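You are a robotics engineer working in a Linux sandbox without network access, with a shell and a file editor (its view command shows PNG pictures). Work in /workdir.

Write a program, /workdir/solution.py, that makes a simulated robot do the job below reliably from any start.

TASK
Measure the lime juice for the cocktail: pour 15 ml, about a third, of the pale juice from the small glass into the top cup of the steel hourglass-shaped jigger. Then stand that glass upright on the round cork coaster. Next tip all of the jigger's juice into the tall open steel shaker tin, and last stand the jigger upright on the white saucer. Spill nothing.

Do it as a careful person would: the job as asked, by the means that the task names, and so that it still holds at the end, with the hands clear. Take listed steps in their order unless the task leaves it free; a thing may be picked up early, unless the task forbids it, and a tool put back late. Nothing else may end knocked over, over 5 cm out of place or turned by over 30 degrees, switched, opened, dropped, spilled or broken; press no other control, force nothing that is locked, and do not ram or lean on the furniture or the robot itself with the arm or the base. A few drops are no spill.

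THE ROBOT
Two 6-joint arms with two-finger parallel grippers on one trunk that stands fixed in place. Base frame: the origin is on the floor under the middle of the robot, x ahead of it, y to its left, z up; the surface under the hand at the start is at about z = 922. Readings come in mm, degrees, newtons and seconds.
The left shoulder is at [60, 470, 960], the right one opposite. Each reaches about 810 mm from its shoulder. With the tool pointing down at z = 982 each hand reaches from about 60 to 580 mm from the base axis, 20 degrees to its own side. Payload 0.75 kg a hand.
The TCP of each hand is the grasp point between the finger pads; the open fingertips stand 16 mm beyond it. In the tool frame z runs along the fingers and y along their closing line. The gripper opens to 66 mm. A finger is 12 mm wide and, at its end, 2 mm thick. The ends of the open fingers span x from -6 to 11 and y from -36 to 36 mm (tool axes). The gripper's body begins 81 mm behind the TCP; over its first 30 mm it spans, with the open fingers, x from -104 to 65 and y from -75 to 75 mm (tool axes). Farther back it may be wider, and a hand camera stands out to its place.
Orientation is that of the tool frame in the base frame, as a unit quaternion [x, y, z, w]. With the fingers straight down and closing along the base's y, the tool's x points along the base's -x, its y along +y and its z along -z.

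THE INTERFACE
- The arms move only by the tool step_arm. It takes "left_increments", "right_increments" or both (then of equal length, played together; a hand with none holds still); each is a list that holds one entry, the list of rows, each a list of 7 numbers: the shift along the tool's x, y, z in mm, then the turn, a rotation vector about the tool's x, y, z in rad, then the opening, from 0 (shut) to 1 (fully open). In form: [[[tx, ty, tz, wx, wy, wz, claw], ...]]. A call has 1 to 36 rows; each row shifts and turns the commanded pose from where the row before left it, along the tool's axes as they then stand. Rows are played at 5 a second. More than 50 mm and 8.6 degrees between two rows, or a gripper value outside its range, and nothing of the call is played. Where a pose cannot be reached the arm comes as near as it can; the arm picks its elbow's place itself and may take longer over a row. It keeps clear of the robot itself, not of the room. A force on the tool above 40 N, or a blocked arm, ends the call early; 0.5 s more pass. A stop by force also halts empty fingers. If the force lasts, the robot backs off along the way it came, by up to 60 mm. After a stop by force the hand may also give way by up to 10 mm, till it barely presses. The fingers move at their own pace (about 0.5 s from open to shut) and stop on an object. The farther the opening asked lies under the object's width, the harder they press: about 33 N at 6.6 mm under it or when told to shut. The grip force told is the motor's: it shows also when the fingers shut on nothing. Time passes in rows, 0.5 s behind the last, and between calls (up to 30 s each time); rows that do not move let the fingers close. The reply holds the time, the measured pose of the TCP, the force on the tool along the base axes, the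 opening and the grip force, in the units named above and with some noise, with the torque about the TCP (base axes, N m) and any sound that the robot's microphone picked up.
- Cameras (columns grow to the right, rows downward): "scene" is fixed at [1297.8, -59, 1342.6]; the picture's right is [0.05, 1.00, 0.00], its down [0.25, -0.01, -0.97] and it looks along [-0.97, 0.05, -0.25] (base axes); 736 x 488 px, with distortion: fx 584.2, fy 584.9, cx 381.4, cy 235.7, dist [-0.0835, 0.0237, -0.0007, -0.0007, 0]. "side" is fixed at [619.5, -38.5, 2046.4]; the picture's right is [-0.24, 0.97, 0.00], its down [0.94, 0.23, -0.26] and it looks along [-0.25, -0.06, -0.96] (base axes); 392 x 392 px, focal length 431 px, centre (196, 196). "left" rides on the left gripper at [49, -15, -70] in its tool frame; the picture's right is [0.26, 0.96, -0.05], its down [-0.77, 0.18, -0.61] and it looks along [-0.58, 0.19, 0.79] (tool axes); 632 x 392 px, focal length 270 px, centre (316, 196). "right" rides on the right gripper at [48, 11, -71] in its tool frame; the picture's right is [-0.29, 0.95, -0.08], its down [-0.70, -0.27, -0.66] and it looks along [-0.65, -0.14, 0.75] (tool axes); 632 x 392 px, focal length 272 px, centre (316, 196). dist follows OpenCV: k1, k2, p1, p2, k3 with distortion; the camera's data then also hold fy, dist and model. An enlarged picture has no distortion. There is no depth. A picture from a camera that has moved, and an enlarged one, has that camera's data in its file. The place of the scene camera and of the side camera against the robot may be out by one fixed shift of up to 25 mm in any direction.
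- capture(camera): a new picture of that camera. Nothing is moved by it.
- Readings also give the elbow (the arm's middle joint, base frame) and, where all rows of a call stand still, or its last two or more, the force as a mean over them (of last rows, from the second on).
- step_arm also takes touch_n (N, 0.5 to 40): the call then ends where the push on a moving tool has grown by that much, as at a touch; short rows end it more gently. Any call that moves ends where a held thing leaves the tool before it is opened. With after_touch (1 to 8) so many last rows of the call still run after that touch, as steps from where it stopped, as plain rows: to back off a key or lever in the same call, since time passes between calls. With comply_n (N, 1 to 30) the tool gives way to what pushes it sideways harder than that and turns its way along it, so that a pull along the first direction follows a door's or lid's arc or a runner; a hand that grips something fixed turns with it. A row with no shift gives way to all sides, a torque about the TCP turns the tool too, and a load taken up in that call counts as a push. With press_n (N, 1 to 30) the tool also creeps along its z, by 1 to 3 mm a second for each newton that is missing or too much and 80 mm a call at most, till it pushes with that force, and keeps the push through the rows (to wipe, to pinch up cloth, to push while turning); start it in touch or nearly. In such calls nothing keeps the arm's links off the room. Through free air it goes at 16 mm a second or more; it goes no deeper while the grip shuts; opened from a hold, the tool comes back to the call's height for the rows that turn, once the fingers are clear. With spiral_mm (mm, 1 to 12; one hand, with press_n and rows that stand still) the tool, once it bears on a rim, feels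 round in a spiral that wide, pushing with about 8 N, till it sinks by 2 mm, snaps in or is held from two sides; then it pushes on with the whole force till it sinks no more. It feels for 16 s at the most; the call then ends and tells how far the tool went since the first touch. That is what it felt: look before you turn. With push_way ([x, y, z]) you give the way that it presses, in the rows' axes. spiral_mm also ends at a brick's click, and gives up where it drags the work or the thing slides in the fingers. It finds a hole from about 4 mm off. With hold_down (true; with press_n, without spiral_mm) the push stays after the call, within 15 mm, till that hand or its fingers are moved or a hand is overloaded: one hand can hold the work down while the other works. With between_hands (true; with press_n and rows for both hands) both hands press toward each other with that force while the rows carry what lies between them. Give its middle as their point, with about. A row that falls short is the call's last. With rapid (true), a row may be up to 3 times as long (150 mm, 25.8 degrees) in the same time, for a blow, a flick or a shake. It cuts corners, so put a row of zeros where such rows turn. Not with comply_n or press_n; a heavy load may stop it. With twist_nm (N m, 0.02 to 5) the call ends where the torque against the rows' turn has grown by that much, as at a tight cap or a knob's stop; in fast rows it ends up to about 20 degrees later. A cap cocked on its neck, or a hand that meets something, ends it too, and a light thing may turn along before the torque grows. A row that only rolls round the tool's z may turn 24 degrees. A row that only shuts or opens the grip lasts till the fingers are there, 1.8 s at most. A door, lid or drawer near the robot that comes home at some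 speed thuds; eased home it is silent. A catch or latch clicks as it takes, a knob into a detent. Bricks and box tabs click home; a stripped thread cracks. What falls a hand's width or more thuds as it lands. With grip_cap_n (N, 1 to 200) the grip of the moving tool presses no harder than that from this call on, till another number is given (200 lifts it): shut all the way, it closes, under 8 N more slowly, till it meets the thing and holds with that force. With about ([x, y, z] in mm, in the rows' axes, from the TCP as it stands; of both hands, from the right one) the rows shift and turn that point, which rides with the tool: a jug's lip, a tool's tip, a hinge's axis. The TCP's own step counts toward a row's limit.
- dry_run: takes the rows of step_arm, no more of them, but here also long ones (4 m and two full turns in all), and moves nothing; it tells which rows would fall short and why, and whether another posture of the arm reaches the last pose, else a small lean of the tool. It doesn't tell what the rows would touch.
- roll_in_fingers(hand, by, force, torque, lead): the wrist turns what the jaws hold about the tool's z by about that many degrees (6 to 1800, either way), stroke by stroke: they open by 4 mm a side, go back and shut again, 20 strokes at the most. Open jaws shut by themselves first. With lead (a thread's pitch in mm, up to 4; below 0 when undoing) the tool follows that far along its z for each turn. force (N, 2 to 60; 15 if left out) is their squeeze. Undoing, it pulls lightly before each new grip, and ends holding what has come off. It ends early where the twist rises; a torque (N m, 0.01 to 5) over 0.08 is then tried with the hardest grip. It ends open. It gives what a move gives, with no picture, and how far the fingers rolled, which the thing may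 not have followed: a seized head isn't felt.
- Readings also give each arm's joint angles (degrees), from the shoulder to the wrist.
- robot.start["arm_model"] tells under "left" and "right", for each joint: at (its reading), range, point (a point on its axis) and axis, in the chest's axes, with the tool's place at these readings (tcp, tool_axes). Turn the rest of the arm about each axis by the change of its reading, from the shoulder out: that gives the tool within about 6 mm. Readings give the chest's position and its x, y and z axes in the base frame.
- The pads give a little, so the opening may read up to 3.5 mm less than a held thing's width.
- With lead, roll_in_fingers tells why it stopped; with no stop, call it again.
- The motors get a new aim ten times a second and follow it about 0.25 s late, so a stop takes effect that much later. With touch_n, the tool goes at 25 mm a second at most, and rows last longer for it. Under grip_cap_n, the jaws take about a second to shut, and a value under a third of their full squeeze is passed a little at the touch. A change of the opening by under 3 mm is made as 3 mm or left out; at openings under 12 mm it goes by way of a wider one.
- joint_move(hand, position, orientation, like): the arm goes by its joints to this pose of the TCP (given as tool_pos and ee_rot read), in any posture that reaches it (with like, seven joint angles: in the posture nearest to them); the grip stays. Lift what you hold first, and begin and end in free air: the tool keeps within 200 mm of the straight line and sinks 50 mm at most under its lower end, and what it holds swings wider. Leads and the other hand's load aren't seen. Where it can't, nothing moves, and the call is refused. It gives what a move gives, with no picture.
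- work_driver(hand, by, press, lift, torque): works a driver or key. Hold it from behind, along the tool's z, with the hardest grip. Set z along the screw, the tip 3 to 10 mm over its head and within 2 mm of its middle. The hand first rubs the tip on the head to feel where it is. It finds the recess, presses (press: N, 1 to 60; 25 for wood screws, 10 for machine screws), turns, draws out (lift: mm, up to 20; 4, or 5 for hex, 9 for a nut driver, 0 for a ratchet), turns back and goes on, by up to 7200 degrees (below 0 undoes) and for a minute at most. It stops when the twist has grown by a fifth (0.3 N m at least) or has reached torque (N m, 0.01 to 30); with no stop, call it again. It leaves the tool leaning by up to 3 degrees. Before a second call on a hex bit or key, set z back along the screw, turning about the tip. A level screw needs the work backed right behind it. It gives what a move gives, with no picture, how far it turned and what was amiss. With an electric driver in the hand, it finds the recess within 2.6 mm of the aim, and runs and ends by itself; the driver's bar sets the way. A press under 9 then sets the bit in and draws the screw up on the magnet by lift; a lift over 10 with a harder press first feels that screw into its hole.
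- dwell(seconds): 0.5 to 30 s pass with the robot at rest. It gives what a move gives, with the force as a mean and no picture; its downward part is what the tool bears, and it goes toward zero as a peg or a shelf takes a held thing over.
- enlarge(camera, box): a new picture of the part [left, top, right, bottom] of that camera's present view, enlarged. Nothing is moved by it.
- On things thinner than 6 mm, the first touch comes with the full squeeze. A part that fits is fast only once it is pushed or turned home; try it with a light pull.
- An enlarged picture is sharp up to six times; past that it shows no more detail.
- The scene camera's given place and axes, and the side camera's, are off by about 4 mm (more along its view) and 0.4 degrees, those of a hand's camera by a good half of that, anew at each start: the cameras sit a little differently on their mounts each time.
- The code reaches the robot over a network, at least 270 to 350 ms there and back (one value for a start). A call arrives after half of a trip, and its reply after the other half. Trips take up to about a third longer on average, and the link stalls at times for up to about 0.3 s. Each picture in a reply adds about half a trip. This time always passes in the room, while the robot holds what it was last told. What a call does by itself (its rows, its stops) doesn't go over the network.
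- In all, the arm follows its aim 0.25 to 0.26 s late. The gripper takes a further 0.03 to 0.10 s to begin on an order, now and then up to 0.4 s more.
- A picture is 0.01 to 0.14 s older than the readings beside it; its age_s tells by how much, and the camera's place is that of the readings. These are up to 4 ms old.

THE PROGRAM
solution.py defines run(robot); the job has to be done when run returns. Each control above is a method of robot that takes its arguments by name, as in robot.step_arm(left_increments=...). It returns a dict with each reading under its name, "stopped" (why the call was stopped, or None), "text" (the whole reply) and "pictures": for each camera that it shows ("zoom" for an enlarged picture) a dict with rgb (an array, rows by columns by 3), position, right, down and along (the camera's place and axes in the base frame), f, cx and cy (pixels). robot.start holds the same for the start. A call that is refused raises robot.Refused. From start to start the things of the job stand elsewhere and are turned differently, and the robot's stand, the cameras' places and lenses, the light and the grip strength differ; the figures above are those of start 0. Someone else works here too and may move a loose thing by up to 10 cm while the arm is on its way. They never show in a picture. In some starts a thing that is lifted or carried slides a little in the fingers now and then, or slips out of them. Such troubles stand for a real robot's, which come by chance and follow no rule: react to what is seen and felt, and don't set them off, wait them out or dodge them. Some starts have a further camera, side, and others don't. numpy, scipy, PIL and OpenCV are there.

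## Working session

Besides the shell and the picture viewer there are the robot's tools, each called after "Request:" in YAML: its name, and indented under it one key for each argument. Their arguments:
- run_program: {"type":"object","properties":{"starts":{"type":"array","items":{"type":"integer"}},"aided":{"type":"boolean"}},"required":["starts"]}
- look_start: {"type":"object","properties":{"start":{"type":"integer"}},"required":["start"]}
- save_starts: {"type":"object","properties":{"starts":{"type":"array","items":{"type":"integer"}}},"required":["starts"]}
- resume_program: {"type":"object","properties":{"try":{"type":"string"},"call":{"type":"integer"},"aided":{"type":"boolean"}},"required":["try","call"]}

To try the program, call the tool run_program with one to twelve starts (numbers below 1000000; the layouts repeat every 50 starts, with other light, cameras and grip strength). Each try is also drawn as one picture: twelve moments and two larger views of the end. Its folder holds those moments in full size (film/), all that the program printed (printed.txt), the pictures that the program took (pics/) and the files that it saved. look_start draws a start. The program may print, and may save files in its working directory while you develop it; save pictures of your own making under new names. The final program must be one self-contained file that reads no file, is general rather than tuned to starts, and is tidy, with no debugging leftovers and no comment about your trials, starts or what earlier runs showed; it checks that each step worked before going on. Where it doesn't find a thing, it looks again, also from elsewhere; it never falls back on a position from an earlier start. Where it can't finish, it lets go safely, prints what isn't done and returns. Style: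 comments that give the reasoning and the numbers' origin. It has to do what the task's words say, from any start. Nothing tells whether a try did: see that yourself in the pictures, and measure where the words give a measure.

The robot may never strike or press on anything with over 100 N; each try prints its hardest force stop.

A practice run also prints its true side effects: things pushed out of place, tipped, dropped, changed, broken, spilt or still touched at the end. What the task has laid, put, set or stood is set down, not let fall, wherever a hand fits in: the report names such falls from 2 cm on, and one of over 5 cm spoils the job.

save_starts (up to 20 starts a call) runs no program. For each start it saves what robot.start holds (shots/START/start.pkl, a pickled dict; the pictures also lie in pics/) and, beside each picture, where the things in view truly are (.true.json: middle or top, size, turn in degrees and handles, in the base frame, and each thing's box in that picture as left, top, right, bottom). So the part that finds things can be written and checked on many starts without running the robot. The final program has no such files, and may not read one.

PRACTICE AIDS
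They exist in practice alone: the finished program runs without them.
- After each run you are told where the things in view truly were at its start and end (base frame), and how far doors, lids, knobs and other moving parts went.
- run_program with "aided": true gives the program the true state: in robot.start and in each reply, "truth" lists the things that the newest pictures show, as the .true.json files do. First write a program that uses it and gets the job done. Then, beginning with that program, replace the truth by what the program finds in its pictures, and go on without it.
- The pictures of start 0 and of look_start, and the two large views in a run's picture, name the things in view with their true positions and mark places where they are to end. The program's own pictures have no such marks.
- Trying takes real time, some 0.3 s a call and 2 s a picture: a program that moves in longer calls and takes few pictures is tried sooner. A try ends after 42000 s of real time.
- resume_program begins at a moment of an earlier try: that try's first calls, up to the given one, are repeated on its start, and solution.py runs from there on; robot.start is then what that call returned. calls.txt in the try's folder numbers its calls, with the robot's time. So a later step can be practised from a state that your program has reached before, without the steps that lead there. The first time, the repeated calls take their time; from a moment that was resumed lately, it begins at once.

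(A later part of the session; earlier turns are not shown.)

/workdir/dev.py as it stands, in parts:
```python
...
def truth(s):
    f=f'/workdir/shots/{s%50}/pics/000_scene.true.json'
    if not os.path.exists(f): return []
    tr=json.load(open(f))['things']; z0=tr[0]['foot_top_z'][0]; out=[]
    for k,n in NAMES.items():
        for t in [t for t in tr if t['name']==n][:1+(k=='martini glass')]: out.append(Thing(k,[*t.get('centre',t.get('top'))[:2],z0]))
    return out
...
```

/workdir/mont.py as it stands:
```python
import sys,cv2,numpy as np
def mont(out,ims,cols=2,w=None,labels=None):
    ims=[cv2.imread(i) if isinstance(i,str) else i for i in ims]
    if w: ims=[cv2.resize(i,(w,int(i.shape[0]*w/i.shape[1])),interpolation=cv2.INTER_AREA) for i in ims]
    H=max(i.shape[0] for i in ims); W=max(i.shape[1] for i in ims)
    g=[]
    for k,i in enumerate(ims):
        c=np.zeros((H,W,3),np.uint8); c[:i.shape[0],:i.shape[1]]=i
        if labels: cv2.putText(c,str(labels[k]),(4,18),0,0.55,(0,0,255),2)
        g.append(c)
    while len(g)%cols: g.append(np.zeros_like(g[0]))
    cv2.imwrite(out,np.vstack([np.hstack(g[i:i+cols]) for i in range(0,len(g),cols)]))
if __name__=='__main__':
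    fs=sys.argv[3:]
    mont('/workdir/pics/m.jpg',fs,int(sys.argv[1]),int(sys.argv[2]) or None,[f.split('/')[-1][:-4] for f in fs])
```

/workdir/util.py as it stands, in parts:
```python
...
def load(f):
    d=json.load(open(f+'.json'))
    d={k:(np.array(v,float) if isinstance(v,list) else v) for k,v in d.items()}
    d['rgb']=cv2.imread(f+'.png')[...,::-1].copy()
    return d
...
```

```bash
cd /workdir && ls && wc parts/*.py src/*.py && cat parts/00_head.py parts/10_geometry.py
```

```text
dev.py
mont.py
o1
o2
parts
pics
runs
shots
solution.py
src
start0
t1.py
t2.py
t3.py
t4.py
t5.py
t6.py
t7.py
tab.py
tab2.py
util.py
   16   126   748 parts/00_head.py
  196  1108  8992 parts/10_geometry.py
  186  1073  9182 parts/20_vision.py
   62   335  2832 parts/25_survey.py
   20    44   851 src/exp1.py
   20    49  1334 src/exp2.py
   49   143  3039 src/kin0.py
  163   389  8952 src/vis0.py
  712  3267 35930 total
"""Measure 15 ml of lime juice in the jigger and tip it into the shaker tin.

All things on the counter are turned shapes, so they are found by laying their outlines on the
edges in the pictures. The same fit corrects the cameras' places and the arms' joint readings.
One hand takes a vessel from the side and tips it about its lip while the other hand's camera
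watches; the juice is dosed in small steps by the level that is seen in the jigger.

Lengths are in mm, volumes in ml and angles in degrees, but rotation vectors are in rad.
"""
import cv2
import numpy as np
from scipy.ndimage import distance_transform_edt
from scipy.optimize import least_squares
from scipy.sparse.csgraph import dijkstra
from scipy.spatial.transform import Rotation


# ---------------------------------------------------------------------------------------------
# Geometry
# ---------------------------------------------------------------------------------------------

AXES = X, Y, Z = np.eye(3)
ORIGIN = np.zeros(3)


def length(v):
    return np.linalg.norm(v, axis=-1)


def unit(v):
    return v / np.maximum(length(v), 1e-9)[..., None]


def turned(rotation_vector):
    v = np.asarray(rotation_vector, float)
    return Rotation.from_rotvec(v.reshape(-1, 3)).as_matrix().reshape(v.shape + (3,))


def about(axis, degrees):
    return turned(np.radians(degrees)[..., None] * axis)


def rotation_vector(matrix):
    return Rotation.from_matrix(matrix).as_rotvec()


def grid(*axes):
    return np.stack(np.meshgrid(*axes, indexing="ij"), -1).reshape(-1, len(axes)).astype(float)


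def circle(z, radius, count):
    """Points and tangents of a level circle round the z axis."""
    a = np.arange(count) * 2 * np.pi / count
    return (np.c_[radius * np.cos(a), radius * np.sin(a), np.full(count, z)],
            np.c_[-np.sin(a), np.cos(a), np.zeros(count)])


class Frame:
    """A place p with axes R. Both may have leading dimensions, to hold many frames at once."""

    def __init__(self, p=ORIGIN, R=AXES):
        self.p, self.R = np.array(p, float), np.array(R, float)

    def __call__(self, points):
        return self.p + (self.R @ np.asarray(points, float)[..., None])[..., 0]

    def __matmul__(self, other):
        return Frame(self(other.p), self.R @ other.R)

    def local(self, points):
        return (points - self.p) @ self.R

    def inverse(self):
        return Frame(-self.p @ self.R, self.R.T)

    def move(self, shift, turn, centre):
        self.p = centre + turned(turn) @ (self.p - centre) + shift
        self.R = turned(turn) @ self.R


class Shape:
    """A turned shape.

    wall: (height, radius) of its outer side. rings: (height, radius, weight) of the circles that
    show as edges; inner: the same for those that its own wall doesn't hide.
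    """
    ROOM = 100  # distances from the shape are tabled this far out

    def __init__(self, wall, rings, inner=(), clear=False, keep_out=None):
        self.z, self.r = np.array(wall, float).T
        self.rings, self.inner, self.clear = list(rings), list(inner), clear
        self.height, self.radius = self.z[-1], self.r.max()
        z, r = np.array(keep_out or wall, float).T
        rows = np.interp(np.arange(z[-1] + self.ROOM), z, r, right=-1)
        solid = np.arange(r.max() + self.ROOM) <= rows[:, None]
        self.distances = distance_transform_edt(~solid) - distance_transform_edt(solid)

    def distance(self, radius, z):
        rows, columns = self.distances.shape
        return self.distances[np.clip(z, 0, rows - 1).astype(int),
                              np.clip(radius, 0, columns - 1).astype(int)]

    def hides(self, points, eye, margin=-0.3):
        """Which of the points the shape hides from the eye."""
        ray = unit(eye - points)
        middle = ((Z * self.height / 2 - points) * ray).sum(1)
        steps = middle[:, None] + np.linspace(-1, 1, 41) * np.hypot(self.height / 2, self.radius)
        under_rim = (self.height - 0.5 - points[:, 2]) / np.maximum(ray[:, 2], 1e-3)
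        steps = np.maximum(np.c_[steps, under_rim], 3)
        x, y, z = np.moveaxis(points[:, None] + steps[..., None] * ray[:, None], -1, 0)
        inside = np.hypot(x, y) < np.interp(z, self.z, self.r + margin, -1, -1)
        return (inside & (steps < length(eye - points)[:, None])).any(1)

    def outline(self, eye, step, more_rings=()):
        """Points, tangents and weights along the edges that are seen from the eye."""
        def ring(z, radius, weight):
            count = max(12, int(2 * np.pi * radius / step))
            return *circle(z, radius, count), np.full(count, weight)

        parts = [ring(*r) for r in self.rings]
        z = np.arange(step / 2, self.height - 0.1, step)
        r = np.interp(z, self.z, self.r)
        slope = (np.interp(z + 0.1, self.z, self.r) - r) / 0.1
        # The wall turns out of sight where the angle from the eye's side has this cosine.
        cosine = (r + slope * (eye[2] - z)) / (length(eye[:2]) + 1e-6)
        z, r, slope, cosine = np.array([z, r, slope, cosine])[:, abs(cosine) < 0.97]
        for side in (1, -1):
            a = np.arctan2(eye[1], eye[0]) + side * np.arccos(cosine)
            out = np.c_[np.cos(a), np.sin(a), 0 * a]
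            parts.append((out * r[:, None] + Z * z[:, None], out * slope[:, None] + Z, 1 + 0 * z))
        points, tangents, weights = map(np.concatenate, zip(*parts))
        seen = ~self.hides(points, eye)
        parts = [(points[seen], tangents[seen], weights[seen])]
        parts += [ring(*r) for r in self.inner + list(more_rings)]
        return map(np.concatenate, zip(*parts))


# The shapes were measured in enlarged pictures. Each thing's size is fitted anew in the survey.
MEZCAL = [(0, 39), (4, 40), (200, 40), (225, 34), (250, 17), (265, 15), (350, 15)]
SHAPES = {
    "glass": Shape([(0, 22), (7, 24), (28, 29.4), (36, 29.5), (72, 28.4)],
                   [(71.8, 27.7, 1.5), (0.3, 22.1, 1)], clear=True),
    "jigger": Shape([(0, 22.9), (73, 8), (77, 8.3), (121, 22)],
                    [(120.6, 21.8, 1.5), (0.1, 22.9, 1)]),
    "tin": Shape([(0, 31), (4, 32.3), (20, 33.4), (138, 42.6), (166, 43)],
                 [(165.6, 43, 1.5), (150.5, 45.2, 0.7), (0.1, 31, 0.7)]),
    "saucer": Shape([(0, 35), (18.5, 75)], [(18.5, 75, 1)], [(6, 31, 0.6), (5.7, 34, 0.6)]),
    "coaster": Shape([(0, 48.5), (6, 48.5)], [(6, 48.3, 1), (0, 48.5, 0.5)]),
    "shaker lid": Shape([(0, 46.5), (33, 45.7), (42, 42), (55, 28.5), (95, 29)],
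                        [(95, 29, 1.5), (55.8, 28.5, 0.7), (37, 44.1, 0.7), (0, 46.5, 1)]),
    "martini glass": Shape([(0, 36), (3, 36), (10, 7), (85, 7), (165, 55)],
                           [(165, 54.5, 1.5)], [(2, 36, 0.7)], clear=True,
                           keep_out=[(0, 37), (8, 37), (15, 16), (90, 16), (165, 56)]),
    "liqueur bottle": Shape([(0, 44), (6, 46.5), (120, 49), (145, 44), (165, 30), (180, 14.5),
                             (218, 13)], [(218, 13, 1), (1, 45, 1)]),
    # Its pourer, 65 mm tall, may point any way.
    "mezcal bottle": Shape(MEZCAL, [(350, 15, 1), (1, 39.5, 1)],
                           keep_out=MEZCAL + [(380, 17), (416, 25)]),
    "bottle cap": Shape([(0, 15.7), (24, 15.7)], [(24, 15.2, 1.5), (0, 15.7, 1)]),
}
ON_COUNTER = list(SHAPES) + ["martini glass"]  # there are two of those
OF_THE_JOB = ("glass", "jigger", "tin", "saucer", "coaster")
# (height, radius) of the inner walls of the glass and of the jigger's top cup
HOLLOWS = {"glass": np.array([(5, 21.7), (28, 27.5), (36, 27.7), (72, 26.9)]).T,
           "jigger": np.array([(77, 7.3), (121, 21.2)]).T}


class Thing(Frame):
    """A thing of a known kind; its origin is the middle of its foot."""

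    def __init__(self, kind, p, R=AXES):
        super().__init__(p, R)
        self.kind, self.shape, self.size = kind, SHAPES[kind], 1.0
        # The juice's edge shows through the glass. 45 ml (15 ml are a third) stand this high.
        self.level = 29.0 if kind == "glass" else None

    def axis_point(self, share):
        return self(Z * share * self.size * self.shape.height)

    def outline(self, eye, step):
        juice = []
        if self.level and self.R[2, 2] > 0.995:
            juice = [(self.level, np.interp(self.level, *HOLLOWS[self.kind]), 1)]
        points, tangents, weights = self.shape.outline(self.local(eye) / self.size, step, juice)
        return self(points * self.size), tangents @ self.R.T, weights

    def hides(self, points, eye, margin=-0.3):
        ray, to_middle = unit(eye - points), self.axis_point(0.5) - points
        bound = np.hypot(self.shape.height / 2, self.shape.radius) + abs(margin)
        hidden = length(np.cross(ray, to_middle)) < bound
        if hidden.any():
            hidden[hidden] = self.shape.hides(self.local(points[hidden]) / self.size,
                                              self.local(eye) / self.size, margin)
        return hidden

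    def distance(self, points):
        """How far the points are from the thing as it stands upright."""
        x, y, z = np.moveaxis(points - self.p, -1, 0) / self.size
        return self.size * self.shape.distance(np.hypot(x, y), z)


class OpenFingers(Frame):
    """The edges of the open fingers that a hand camera sees against the room, in tool axes."""
    EDGES = np.array([[(8.1, 36.5, 15.3), (17.3, 55.1, -28.8)],
                      [(7.9, 33.2, 16.9), (-4.1, 33.2, 16.7)],
                      [(-2.7, 33.4, 14.5), (-25.7, 39.8, -49.3)]])

    def outline(self, eye, step):
        start, end = np.vstack([self.EDGES, self.EDGES * (1, -1, 1)]).swapaxes(0, 1)
        points = np.vstack([start + share * (end - start) for share in np.linspace(0.1, 0.9, 12)])
        return points, np.tile(unit(end - start), (12, 1)), np.ones(len(points))
```

```bash
cd /workdir && cat parts/20_vision.py parts/25_survey.py dev.py
```

```text
# ---------------------------------------------------------------------------------------------
# Matching outlines to pictures
# ---------------------------------------------------------------------------------------------

def stated_camera(picture):
    axes = np.c_[picture["right"], picture["down"], picture["along"]]
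    return Frame(picture["position"], Rotation.from_matrix(axes).as_matrix())


def edge_field(rgb):
    """The edges' directions as doubled angles, so that the sense of a contrast doesn't matter.

    Strength is taken against the neighbourhood and the grain: a faint glass rim then counts as
    much as a black bottle's side, in any light. The third layer tells what is not masked.
    """
    soft = cv2.GaussianBlur(np.sqrt(rgb.astype(np.float32) + 10), (0, 0), 0.7)
    gx, gy = cv2.Scharr(soft, -1, 1, 0) / 32, cv2.Scharr(soft, -1, 0, 1) / 32
    xx, yy, xy = (gx * gx).sum(2), (gy * gy).sum(2), (gx * gy).sum(2)
    energy = xx + yy
    grain = 12 * np.percentile(energy[rgb.any(2)], 25) + 0.01
    scale = energy / 2 + cv2.GaussianBlur(energy, (0, 0), 2.5) + grain
    return np.dstack([(xx - yy) / scale, 2 * xy / scale, np.ones_like(xx)]).astype(np.float32)


class View:
    """A picture without distortion, and the frame of its camera (right, down, along)."""

    def __init__(self, picture, camera):
        self.rgb, self.f, self.camera = picture["rgb"], picture["f"], camera
        self.centre = np.array([picture["cx"], picture["cy"]]) - 0.5
        self.size = np.array(self.rgb.shape[1::-1])
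        self.edges = {0: edge_field(self.rgb)}

    def project(self, points):
        d = self.camera.local(points)
        return self.centre + self.f * d[..., :2] / np.maximum(d[..., 2:], 1)

    def mask(self, hulls=(), balls=()):
        """Blank out convex bodies, each given by its corners, and balls (x, y, z, radius)."""
        hidden = np.zeros(self.rgb.shape[:2], np.uint8)
        for corners in hulls:
            cv2.fillConvexPoly(hidden, cv2.convexHull(self.project(corners).astype(np.int32)), 1)
        for ball in balls:
            depth = self.camera.local(ball[:3])[2]
            if depth > 2 * ball[3]:
                middle = tuple(int(v) for v in self.project(ball[:3]))
                cv2.circle(hidden, middle, int(ball[3] * self.f / depth), 1, -1)
        self.edges = {0: self.edges[0] * (hidden == 0)[..., None]}

    @staticmethod
    def read(image, pixels):
        pixels = pixels.astype(np.float32)
        return cv2.remap(image, pixels[..., 0], pixels[..., 1], cv2.INTER_LINEAR)

    def agreement(self, pixels, normals, blur=0):
        """For rows of pixels: about 1 on an edge across the normal, and 1 where not masked."""
        if blur not in self.edges:
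            self.edges[blur] = cv2.GaussianBlur(self.edges[0], (0, 0), blur)
        cosine, sine, shown = np.moveaxis(self.read(self.edges[blur], pixels), -1, 0)
        u, v = normals.T
        return cosine * (u * u - v * v) + sine * (2 * u * v), shown

    def normals(self, points, tangents):
        along = self.project(points + tangents / 2) - self.project(points - tangents / 2)
        return unit(along)[:, ::-1] * (1, -1)

    def trace(self, thing, others=(), step=None):
        """Points of the thing's outline that the others leave in sight, normals and weights."""
        eye = self.camera.p
        step = step or max(2.5, 5 * length(thing.p - eye) / self.f)
        points, tangents, weights = thing.outline(eye, step)
        seen = self.camera.local(points)[:, 2] > 10
        for other in others:
            if other is not thing and not other.shape.clear:
                seen &= ~other.hides(points, eye)
        points, tangents = points[seen], tangents[seen]
        foreshortening = length(np.cross(tangents, unit(points - eye)))
        return points, self.normals(points, tangents), weights[seen] * foreshortening

    def match(self, thing, others=(), shifts=ORIGIN[None], blur=0.8, step=5.0):
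        """For each shift of the thing: mm of its outline that lie on edges, and mm in sight."""
        points, normals, weights = self.trace(thing, others, step)
        if not len(points):
            return np.zeros((2, len(shifts)))
        pixels = self.project(points + shifts[:, None])
        return np.array(self.agreement(pixels, normals, blur)) @ weights * step


def evidence(views, thing, others=(), shifts=ORIGIN[None], blur=0.8):
    """Above 0 where the pictures speak for the thing: clutter alone matches up to a fifth."""
    matched, in_sight = sum(view.match(thing, others, shifts, blur) for view in views)
    return matched - 0.2 * in_sight


def matched_share(views, thing, others=()):
    """The share of the outline in sight that lies on edges; None if under 60 mm are in sight."""
    matched, in_sight = sum(view.match(thing, others) for view in views)[:, 0]
    return matched / in_sight if in_sight > 60 else None


class Freedom:
    """One unknown of a fit. It shifts, turns or grows some frames; 1 is its expected size."""

    def __init__(self, frames, shift=ORIGIN, turn=ORIGIN, grow=0.0, centre=None):
        self.frames, self.shift, self.turn, self.grow = frames, shift, turn, grow
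        self.pivot = ORIGIN if centre is None else frames[0].local(centre)

    def motion(self, points):
        arm = points - self.frames[0](self.pivot)
        return self.shift + np.cross(self.turn, arm) + self.grow * arm

    def apply(self, amount):
        centre = self.frames[0](self.pivot)
        for frame in self.frames:
            frame.move(amount * self.shift, amount * self.turn, centre)
            if self.grow:
                frame.size *= 1 + amount * self.grow


def shifts_of(frames, mm, axes=AXES):
    return [Freedom(frames, shift=mm * axis) for axis in axes]


def turns_of(frames, degrees, centre=None, axes=AXES):
    return [Freedom(frames, turn=np.radians(degrees) * axis, centre=centre) for axis in axes]


def fit(views, things, freedoms, others=(), reaches=(6, 4, 2.5, 1.5, 1.2)):
    """Use the freedoms to draw the things' outlines on to the edges near them.

    Each round looks along the outlines' normals over a shorter reach (in pixels, or in half mm
    where that is more) and weighs every edge that it meets, so stray ones do little harm.
    """
    used = np.zeros(len(freedoms))
    steps = np.linspace(-3, 3, 49)
    for reach in reaches:
        rows = []
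        for view in views:
            for thing in things:
                points, normals, weights = view.trace(thing, others)
                if len(points) < 5:
                    continue
                pixels = view.project(points)
                span = reach * max(1, view.f / 2 / length(points.mean(0) - view.camera.p))
                slopes = np.zeros((len(points), len(freedoms)))
                for k, freedom in enumerate(freedoms):
                    sense = (thing in freedom.frames) - (view.camera in freedom.frames)
                    if sense:
                        moved = view.project(points + 0.01 * sense * freedom.motion(points))
                        slopes[:, k] = ((moved - pixels) * normals).sum(1) / (0.01 * span)
                found, _ = view.agreement(pixels + span * steps[:, None, None] * normals, normals)
                rows.append((slopes, np.maximum(found.T, 0) ** 3, weights))
        if not rows:
            return
        slopes, edges, weights = map(np.concatenate, zip(*rows))
        change = np.zeros(len(freedoms))
        for width in np.geomspace(1, 0.5, 10):
            pull = edges * np.exp(-0.5 * ((steps - (slopes @ change)[:, None]) / width) ** 2)
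            aim, strength = pull @ steps / (pull.sum(1) + 1e-9), pull.max(1)
            weight = 0.5 * weights * strength / (strength + 0.15) / width ** 2
            change = np.linalg.solve(slopes.T @ (slopes * weight[:, None]) + np.eye(len(change)),
                                     slopes.T @ (weight * aim) - used)
        used += change
        for freedom, amount in zip(freedoms, change):
            freedom.apply(amount)


def swing_camera(view, things, degrees, centre):
    """Turn a camera about a centre, by up to so many degrees, to where it best sees the things."""
    points, normals, weights = map(np.concatenate,
                                   zip(*(view.trace(thing, things, 12) for thing in things)))
    pixels = view.project(points)
    near = (abs(pixels - view.size / 2) < 0.6 * view.size).all(1)
    if not near.any():
        return
    points, normals, weights, pixels = points[near], normals[near], weights[near], pixels[near]
    slopes = np.array([(view.project(points - 0.001 * np.cross(axis, points - centre)) - pixels)
                       / 0.001 for axis in view.camera.R.T], np.float32)
    angles = np.radians(np.linspace(-degrees, degrees, 29))
    turns = grid(angles, angles, angles[::2]).astype(np.float32)
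    blur = round(max(2.0, 0.7 * view.f * (angles[1] - angles[0])), 1)
    found, _ = view.agreement(pixels.astype(np.float32) + np.tensordot(turns, slopes, 1),
                              normals.astype(np.float32), blur)
    view.camera.move(ORIGIN, view.camera.R @ turns[np.argmax(found @ weights)], centre)


# ---------------------------------------------------------------------------------------------
# Finding the things
# ---------------------------------------------------------------------------------------------

COUNTER_Z = 922.0  # as told; the survey finds the true height
# The part of the counter that an arm can get at or brush against, in squares of 60 mm.
PATCHES = grid(np.arange(270, 830, 60), np.arange(-630, 631, 60))
IN_PATCH = grid(np.arange(-30, 30, 3), np.arange(-30, 30, 3), [0])


def evidence_map(views, kind, z, patches=PATCHES, others=()):
    """Places all over the patches, and the evidence for a thing of that kind at each."""
    things = [Thing(kind, (x, y, z)) for x, y in patches]
    return (np.concatenate([thing.p + IN_PATCH for thing in things]),
            np.concatenate([evidence(views, thing, others, IN_PATCH, 1.2) for thing in things]))


def overlaps(kind, places, thing):
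    """Where a thing of that kind would stand in the given thing, by more than 5 mm."""
    a, b = SHAPES[kind], thing.shape
    z = np.linspace(0, min(a.height, b.height), 12)
    least = (np.interp(z, a.z, a.r) + np.interp(z, b.z, b.r)).max()
    return length(places - thing.p) < least - 5


def find_things(views, z):
    """The likeliest layout: the surest things are placed first and keep the others out."""
    maps = {kind: evidence_map(views, kind, z) for kind in SHAPES}
    things, missing = [], list(ON_COUNTER)
    while missing:
        kind = max(missing, key=lambda k: maps[k][1].max())
        places, found = maps[kind]
        if found.max() < 10:
            break
        missing.remove(kind)
        things.append(Thing(kind, places[found.argmax()]))
        for other, (places, found) in maps.items():
            found[overlaps(other, places, things[-1])] = -np.inf
    return things


class Doubt:
    """How far a camera's stated place may be out, and the point that it swings about."""

    def __init__(self, mm, degrees, swing, pivot=ORIGIN):
        self.mm, self.degrees, self.swing, self.pivot = mm, degrees, swing, pivot

    def freedoms(self, camera):
        return shifts_of([camera], self.mm) + turns_of([camera], self.degrees, camera(self.pivot))

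    def align(self, view, things):
        """Bring the view's camera into line with things whose places are taken as known."""
        stated = Frame(view.camera.p, view.camera.R)
        swing_camera(view, things, self.swing, view.camera(self.pivot))
        if self.degrees < 1:
            # A camera that is well aimed but out of place: make a shift of the swing.
            middle = np.mean([thing.p for thing in things], 0)
            shift = middle - stated(view.camera.local(middle))
            view.camera.p, view.camera.R = stated.p + shift, stated.R
        fit([view], things, self.freedoms(view.camera), things)

"development helpers"
import glob,pickle,json,os,sys,time
os.environ.setdefault('OMP_NUM_THREADS','1')
for _f in sorted(glob.glob('/workdir/parts/*.py')): exec(compile(open(_f).read(),_f,'exec'))
from mont import mont
cv2.setNumThreads(1)
np.set_printoptions(linewidth=220,suppress=True,precision=1)
NAMES={'glass':'lime juice glass','jigger':'jigger','tin':'shaker tin','saucer':'salt saucer','coaster':'coaster','liqueur bottle':'orange liqueur bottle','mezcal bottle':'mezcal bottle','martini glass':'martini glass','bottle cap':'bottle cap'}
def truth(s):
    f=f'/workdir/shots/{s%50}/pics/000_scene.true.json'
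    if not os.path.exists(f): return []
    tr=json.load(open(f))['things']; z0=tr[0]['foot_top_z'][0]; out=[]
    for k,n in NAMES.items():
        for t in [t for t in tr if t['name']==n][:1+(k=='martini glass')]: out.append(Thing(k,[*t.get('centre',t.get('top'))[:2],z0]))
    return out
def undist(p):
    if 'dist' not in p: return p
    K=np.array([[p['f'],0,p['cx']],[0,p['fy'],p['cy']],[0,0,1]]); N=K.copy(); N[1,1]=p['f']
    return dict(p,rgb=cv2.undistort(p['rgb'],K,np.array(p['dist'],float),None,N))
def draw(v,things,s=1):
    im=cv2.resize((v.rgb[...,::-1]*(.5+.5*v.edges[0][...,2:])+[60,0,0]*(1-v.edges[0][...,2:])).astype(np.uint8),None,fx=s,fy=s,interpolation=cv2.INTER_CUBIC)
    for th in things:
        for u in v.project(v.trace(th,things)[0]):
            if abs(u).max()<5000: cv2.circle(im,tuple((((u+.5)*s-.5)*16).round().astype(int)),12,(0,0,255),-1,cv2.LINE_AA,4)
    return im
```

```bash
cd /workdir && cat src/kin0.py; cat t7.py; cat mont.py
```

```text
import numpy as np
from scipy.spatial.transform import Rotation as Rot
def rx(a): c,s=np.cos(a),np.sin(a); return np.array([[1,0,0],[0,c,-s],[0,s,c]])
def ry(a): c,s=np.cos(a),np.sin(a); return np.array([[c,0,s],[0,1,0],[-s,0,c]])
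def rz(a): c,s=np.cos(a),np.sin(a); return np.array([[c,-s,0],[s,c,0],[0,0,1]])
M=ry(np.pi/2); L1=305.9; A1=np.arctan2(60,300); L2=300.; L3=199.7
SH={'left':np.array([60,470,960.]),'right':np.array([60,-470,960.])}
def fk(h,q):
    R=rz(q[0]); e=SH[h]+R@ry(q[1]+A1)@[0,0,L1]; R=R@ry(q[1]+q[2]-np.pi/2); w=e+R[:,0]*L2
    R=R@rx(q[3])@ry(q[4])@rx(q[5])@M
    return w+R[:,2]*L3,R
def ik(h,p,R):
    w=p-R[:,2]*L3-SH[h]; q0=np.arctan2(w[1],w[0]); r=np.hypot(*w[:2]); d=np.linalg.norm(w)
    a=np.arctan2(r,w[2])-np.arccos((L1*L1+d*d-L2*L2)/(2*L1*d))
    f=np.arctan2(L1*np.cos(a)-w[2],r-L1*np.sin(a))
    W=(rz(q0)@ry(f)).T@R@M.T
    return np.array([q0,a-A1,f+np.pi/2-a+A1,np.arctan2(W[1,0],-W[2,0]),np.arccos(W[0,0]),np.arctan2(W[0,1],W[0,2])])
def joints(h,r):
    j=np.radians(r[h+'_joint angles'])[[0,1,3,4,5,6]]
    return j*([-1,1,1,-1,1,-1] if h=='left' else 1)
def ori(yaw,pitch,roll=0): return rz(np.radians(yaw))@ry(np.radians(pitch))@rx(np.radians(roll))@M
class A:
    def __init__(s,robot,h):
        s.robot=robot; s.h=h; s.r=robot.start; s.p,s.R=s.meas(); s.claw=1
    def meas(s): return np.array(s.r[s.h+'_tool_pos']),Rot.from_quat(s.r[s.h+'_ee_rot']).as_matrix()
    def play(s,poses,**k):
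        rows=[]
        for p,R in poses:
            rows.append([*map(float,s.R.T@(p-s.p)),*map(float,Rot.from_matrix(s.R.T@R).as_rotvec()),s.claw]); s.p,s.R=p,R
        for i in range(0,len(rows),36):
            s.r=s.robot.step_arm(**{s.h+'_increments':[rows[i:i+36]]},**k)
            if s.r['stopped']: print('STOP',s.r['stopped']); break
        p,R=s.meas()
        say(s.h,"cmd",s.p.round(1),'err',(p-s.p).round(1),np.degrees(Rot.from_matrix(R@s.R.T).as_rotvec()).round(1),'q',np.degrees(joints(s.h,s.r)).round(),'fk',(fk(s.h,joints(s.h,s.r))[0]-p).round(1),'F',s.r[s.h+'_contact_force'],'w',s.r[s.h+'_width'])
    def go(s,p,R):
        q0=ik(s.h,s.p,s.R); q1=ik(s.h,np.array(p,float),R)
        n=int(max(np.degrees(abs(q1-q0))@[2,2,1.5,1,1,1]/7,3))+1
        s.play([fk(s.h,q0+(q1-q0)*t) for t in list(np.linspace(0,1,n+1)[1:])+[1,1]])
    def line(s,p,R=None,v=10,**k):
        p=np.array(p,float); R=s.R if R is None else R; w=Rot.from_matrix(R@s.R.T).as_rotvec()
        n=int(max(np.linalg.norm(p-s.p)/v,np.degrees(np.linalg.norm(w))/4))+1
        s.play([(s.p+(p-s.p)*t,Rot.from_rotvec(w*t).as_matrix()@s.R) for t in list(np.linspace(0,1,n+1)[1:])+[1,1]],**k)
def zoom(robot,cam,p,P,s):
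    d=np.array(P,float)-p['position']; z=d@p['along']
    x,y=(d@p['right'])/z,(d@p['down'])/z
    u,v=p['cx']+p['f']*x,p['cy']+p['f']*y; h=s*p['f']/z; H,W=p['rgb'].shape[:2]
    b=[int(np.clip(u-h,0,W)),int(np.clip(v-h,0,H)),int(np.clip(u+h,0,W)),int(np.clip(v+h,0,H))]
    if b[2]-b[0]>10 and b[3]-b[1]>10: return robot.enlarge(camera=cam,box=b)
def say(*a): print(*a,file=open('log.txt','a'))
# full layouts for offline planning: align both cameras on the truth, then find the rest
from dev import *
out={}
for s in range(int(sys.argv[1]),int(sys.argv[2])):
    T=truth(s)
    if not T: continue
    t=time.time()
    st=pickle.load(open(f'shots/{s}/start.pkl','rb')); vs=[]
    for c in ('side','scene'):
        p=undist(st['pictures'][c]); v=View(p,stated_camera(p)); Doubt(15,.4,2.5).align(v,T); vs.append(v)
    F=find_things(vs,T[0].p[2])
    fit(vs,F,sum([shifts_of([f],5,AXES[:2]) for f in F],[]),F)
    print(s,' '.join(f"{f.kind[:3]}:{evidence(vs,f,F)[0]:.0f}/{matched_share(vs,f,F) or 0:.2f}"+('' if not [t for t in T if t.kind==f.kind] or f.kind=='martini glass' or min(length(t.p-f.p) for t in T if t.kind==f.kind)<6 else '!!') for f in F),f'{time.time()-t:.0f}s',flush=True)
    pickle.dump([(f.kind,f.p) for f in F],open(f'shots/{s}/found.pkl','wb'))
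import sys,cv2,numpy as np
def mont(out,ims,cols=2,w=None,labels=None):
    ims=[cv2.imread(i) if isinstance(i,str) else i for i in ims]
    if w: ims=[cv2.resize(i,(w,int(i.shape[0]*w/i.shape[1])),interpolation=cv2.INTER_AREA) for i in ims]
    H=max(i.shape[0] for i in ims); W=max(i.shape[1] for i in ims)
    g=[]
    for k,i in enumerate(ims):
        c=np.zeros((H,W,3),np.uint8); c[:i.shape[0],:i.shape[1]]=i
        if labels: cv2.putText(c,str(labels[k]),(4,18),0,0.55,(0,0,255),2)
        g.append(c)
    while len(g)%cols: g.append(np.zeros_like(g[0]))
    cv2.imwrite(out,np.vstack([np.hstack(g[i:i+cols]) for i in range(0,len(g),cols)]))
if __name__=='__main__':
    fs=sys.argv[3:]
    mont('/workdir/pics/m.jpg',fs,int(sys.argv[1]),int(sys.argv[2]) or None,[f.split('/')[-1][:-4] for f in fs])
```

View /workdir/start0/pics/000_scene.png

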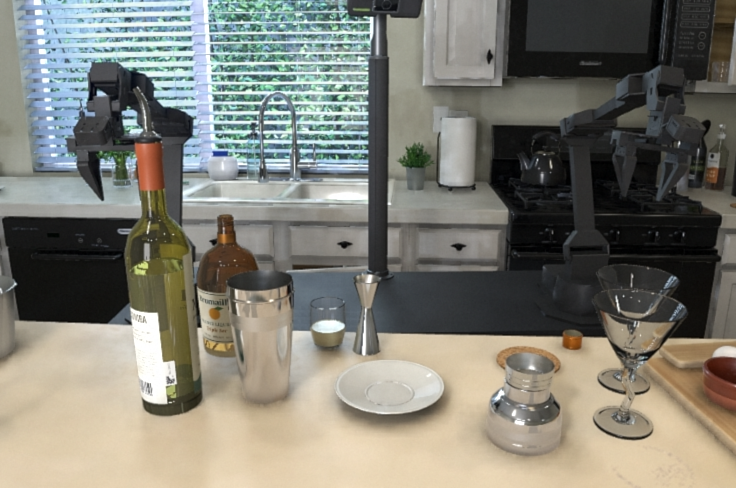

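View /workdir/start0/pics/000_side.png

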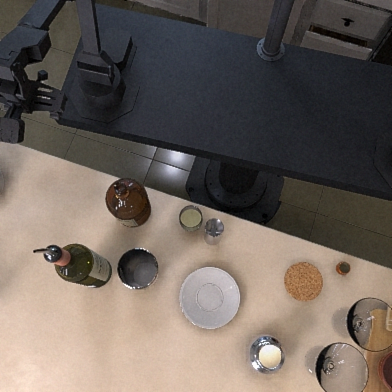

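```bash
cd /workdir && python3 -c "
from dev import *
import json
for s in range(40):
    f=f'shots/{s}/found.pkl'
    if not os.path.exists(f): continue
    F=pickle.load(open(f,'rb'))
    T=truth(s)
    d={}
    for k,p in F: d.setdefault(k,p)
    for t in T: d[t.kind]=t.p
    print(s,' '.join(f'{k[:3]}({d[k][0]:.0f},{d[k][1]:.0f})' for k in ['glass','jigger','coaster','tin','saucer','shaker lid','liqueur bottle','mezcal bottle'] if k in d))
print(json.dumps(json.load(open('shots/1/pics/000_scene.true.json'))['things'][:3]))
print([t['name'] for t in json.load(open('shots/1/pics/000_scene.true.json'))['things']])
"
```

```text
1 gla(297,-160) jig(389,-32) coa(337,118) tin(493,-209) sau(589,-28) sha(555,129) liq(355,-313) mez(475,-376)
2 gla(412,-115) jig(471,1) coa(418,109) tin(509,-136) sau(677,-78) sha(625,112) liq(457,-251) mez(527,-396)
3 gla(424,-60) jig(523,49) coa(439,176) tin(616,-202) sau(654,25) sha(658,171) liq(492,-274) mez(597,-358)
4 gla(360,-156) jig(418,-80) coa(424,80) tin(562,-212) sau(598,-76) sha(617,70) liq(434,-285) mez(481,-406)
5 gla(302,-210) jig(485,-103) coa(336,-60) tin(445,-276) sau(646,-230) sha(571,-35) liq(378,-407) mez(492,-549)
7 gla(332,-114) jig(437,-42) coa(372,133) tin(544,-196) sau(646,-44) sha(586,139) liq(421,-322) mez(572,-318)
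9 gla(348,-86) jig(298,67) coa(402,108) tin(500,-142) sau(533,-4) sha(559,139) liq(382,-277) mez(526,-329)
10 gla(400,-74) jig(382,24) coa(415,140) tin(586,-105) sau(614,49) sha(628,192) liq(484,-181) mez(631,-307)
11 gla(377,-47) jig(461,6) coa(425,138) tin(593,-175) sau(640,5) sha(629,153) liq(441,-258) mez(561,-343)
12 gla(392,-92) jig(379,-8) coa(464,110) tin(526,-231) sau(571,-80) sha(581,101) liq(412,-322) mez(557,-365)
13 gla(348,-64) jig(451,-27) coa(457,101) tin(506,-135) sau(670,-98) sha(619,122) liq(349,-280) mez(525,-375)
14 gla(355,-124) jig(333,-12) coa(369,116) tin(600,-219) sau(533,-52) sha(588,127) liq(398,-298) mez(527,-330)
15 gla(325,-141) jig(359,-15) coa(350,102) tin(555,-163) sau(620,-37) sha(562,134) liq(403,-282) mez(574,-358)
16 gla(338,-134) jig(379,8) coa(339,145) tin(549,-143) sau(569,12) sha(568,149) liq(386,-287) mez(565,-348)
18 gla(362,-86) jig(470,-101) coa(391,124) tin(617,-135) sau(588,-2) sha(608,130) liq(386,-198) mez(525,-288)
19 gla(348,38) jig(448,95) coa(391,282) tin(453,0) sau(635,104) sha(560,286) liq(386,-188) mez(496,-251)
20 gla(489,-83) jig(447,25) coa(491,157) tin(661,-124) sau(651,32) sha(682,176) liq(487,-283) mez(645,-362)
21 gla(323,-65) jig(442,-75) coa(337,128) tin(480,-171) sau(614,3) sha(545,167) liq(366,-240) mez(473,-352)
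22 gla(463,-117) jig(443,56) coa(405,174) tin(568,-221) sau(579,7) sha(609,150) liq(388,-276) mez(595,-341)
23 gla(313,-108) jig(425,-93) coa(358,109) tin(561,-136) sau(544,4) sha(580,147) liq(379,-233) mez(513,-371)
24 gla(476,-218) jig(445,42) coa(409,136) tin(446,-92) sau(628,-29) sha(589,132) liq(370,-283) mez(497,-387)
25 gla(386,-166) jig(389,-54) coa(376,90) tin(563,-197) sau(542,-36) sha(589,88) liq(375,-275) mez(525,-382)
26 gla(358,-118) jig(433,-51) coa(381,134) tin(553,-195) sau(577,-11) sha(600,163) liq(418,-217) mez(463,-328)
27 gla(363,-306) jig(428,-201) coa(420,-65) tin(535,-351) sau(749,-231) sha(647,-82) liq(365,-497) mez(535,-539)
28 gla(354,-14) jig(437,101) coa(379,231) tin(513,-77) sau(638,89) sha(564,232) liq(378,-183) mez(478,-245)
29 gla(404,-46) jig(423,98) coa(418,218) tin(507,-55) sau(552,88) sha(554,229) liq(431,-147) mez(551,-230)
30 gla(358,-205) jig(380,-97) coa(351,27) tin(475,-234) sau(640,-160) sha(584,32) liq(391,-431) mez(581,-416)
31 gla(405,-24) jig(460,38) coa(474,166) tin(556,-149) sau(661,41) sha(637,200) liq(390,-184) mez(502,-279)
32 gla(356,53) jig(493,166) coa(336,348) tin(480,-18) sau(627,145) sha(570,309) liq(362,-100) mez(533,-189)
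33 gla(380,-240) jig(459,-249) coa(368,-26) tin(530,-327) sau(722,-195) sha(584,-19) liq(433,-424) mez(588,-469)
34 gla(398,127) jig(402,208) coa(449,367) tin(519,183) sau(718,130) sha(663,344) liq(432,-76) mez(521,-167)
35 gla(388,-57) jig(400,53) coa(465,186) tin(607,-159) sau(641,50) sha(655,185) liq(444,-201) mez(607,-272)
36 gla(337,-190) jig(408,-76) coa(356,47) tin(448,-177) sau(621,-113) sha(579,86) liq(365,-366) mez(469,-424)
37 gla(529,-273) jig(377,-18) coa(410,87) tin(405,-163) sau(601,-52) sha(622,97) liq(432,-332) mez(578,-379)
38 gla(368,-168) jig(465,-122) coa(437,75) tin(536,-281) sau(664,-116) sha(634,40) liq(377,-327) mez(478,-429)
[{"name": "lime juice glass", "centre": [297.0, -160.0, 960.0], "size": [59.0, 58.0, 72.0], "yaw": -1.0, "tilt": 0, "foot_top_z": [924.0, 996.0], "box": [267, 257, 294, 295]}, {"name": "jigger", "centre": [389.0, -32.0, 985.0], "size": [46.0, 46.0, 122.0], "yaw": -35.0, "tilt": 0, "foot_top_z": [924.0, 1045.0], "box": [311, 265, 334, 325]}, {"name": "coaster", "top": [337.0, 118.0, 929.0], "size": [78.0, 78.0], "yaw": -27.0}]
['lime juice glass', 'jigger', 'coaster', 'shaker tin', 'salt saucer', 'garnish board', 'egg', 'mezcal bottle', 'orange liqueur bottle', 'bottle pourer', 'terracotta dish', 'lime wheel', 'lime', 'cutting board', 'martini glass', 'lime wheel']
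```

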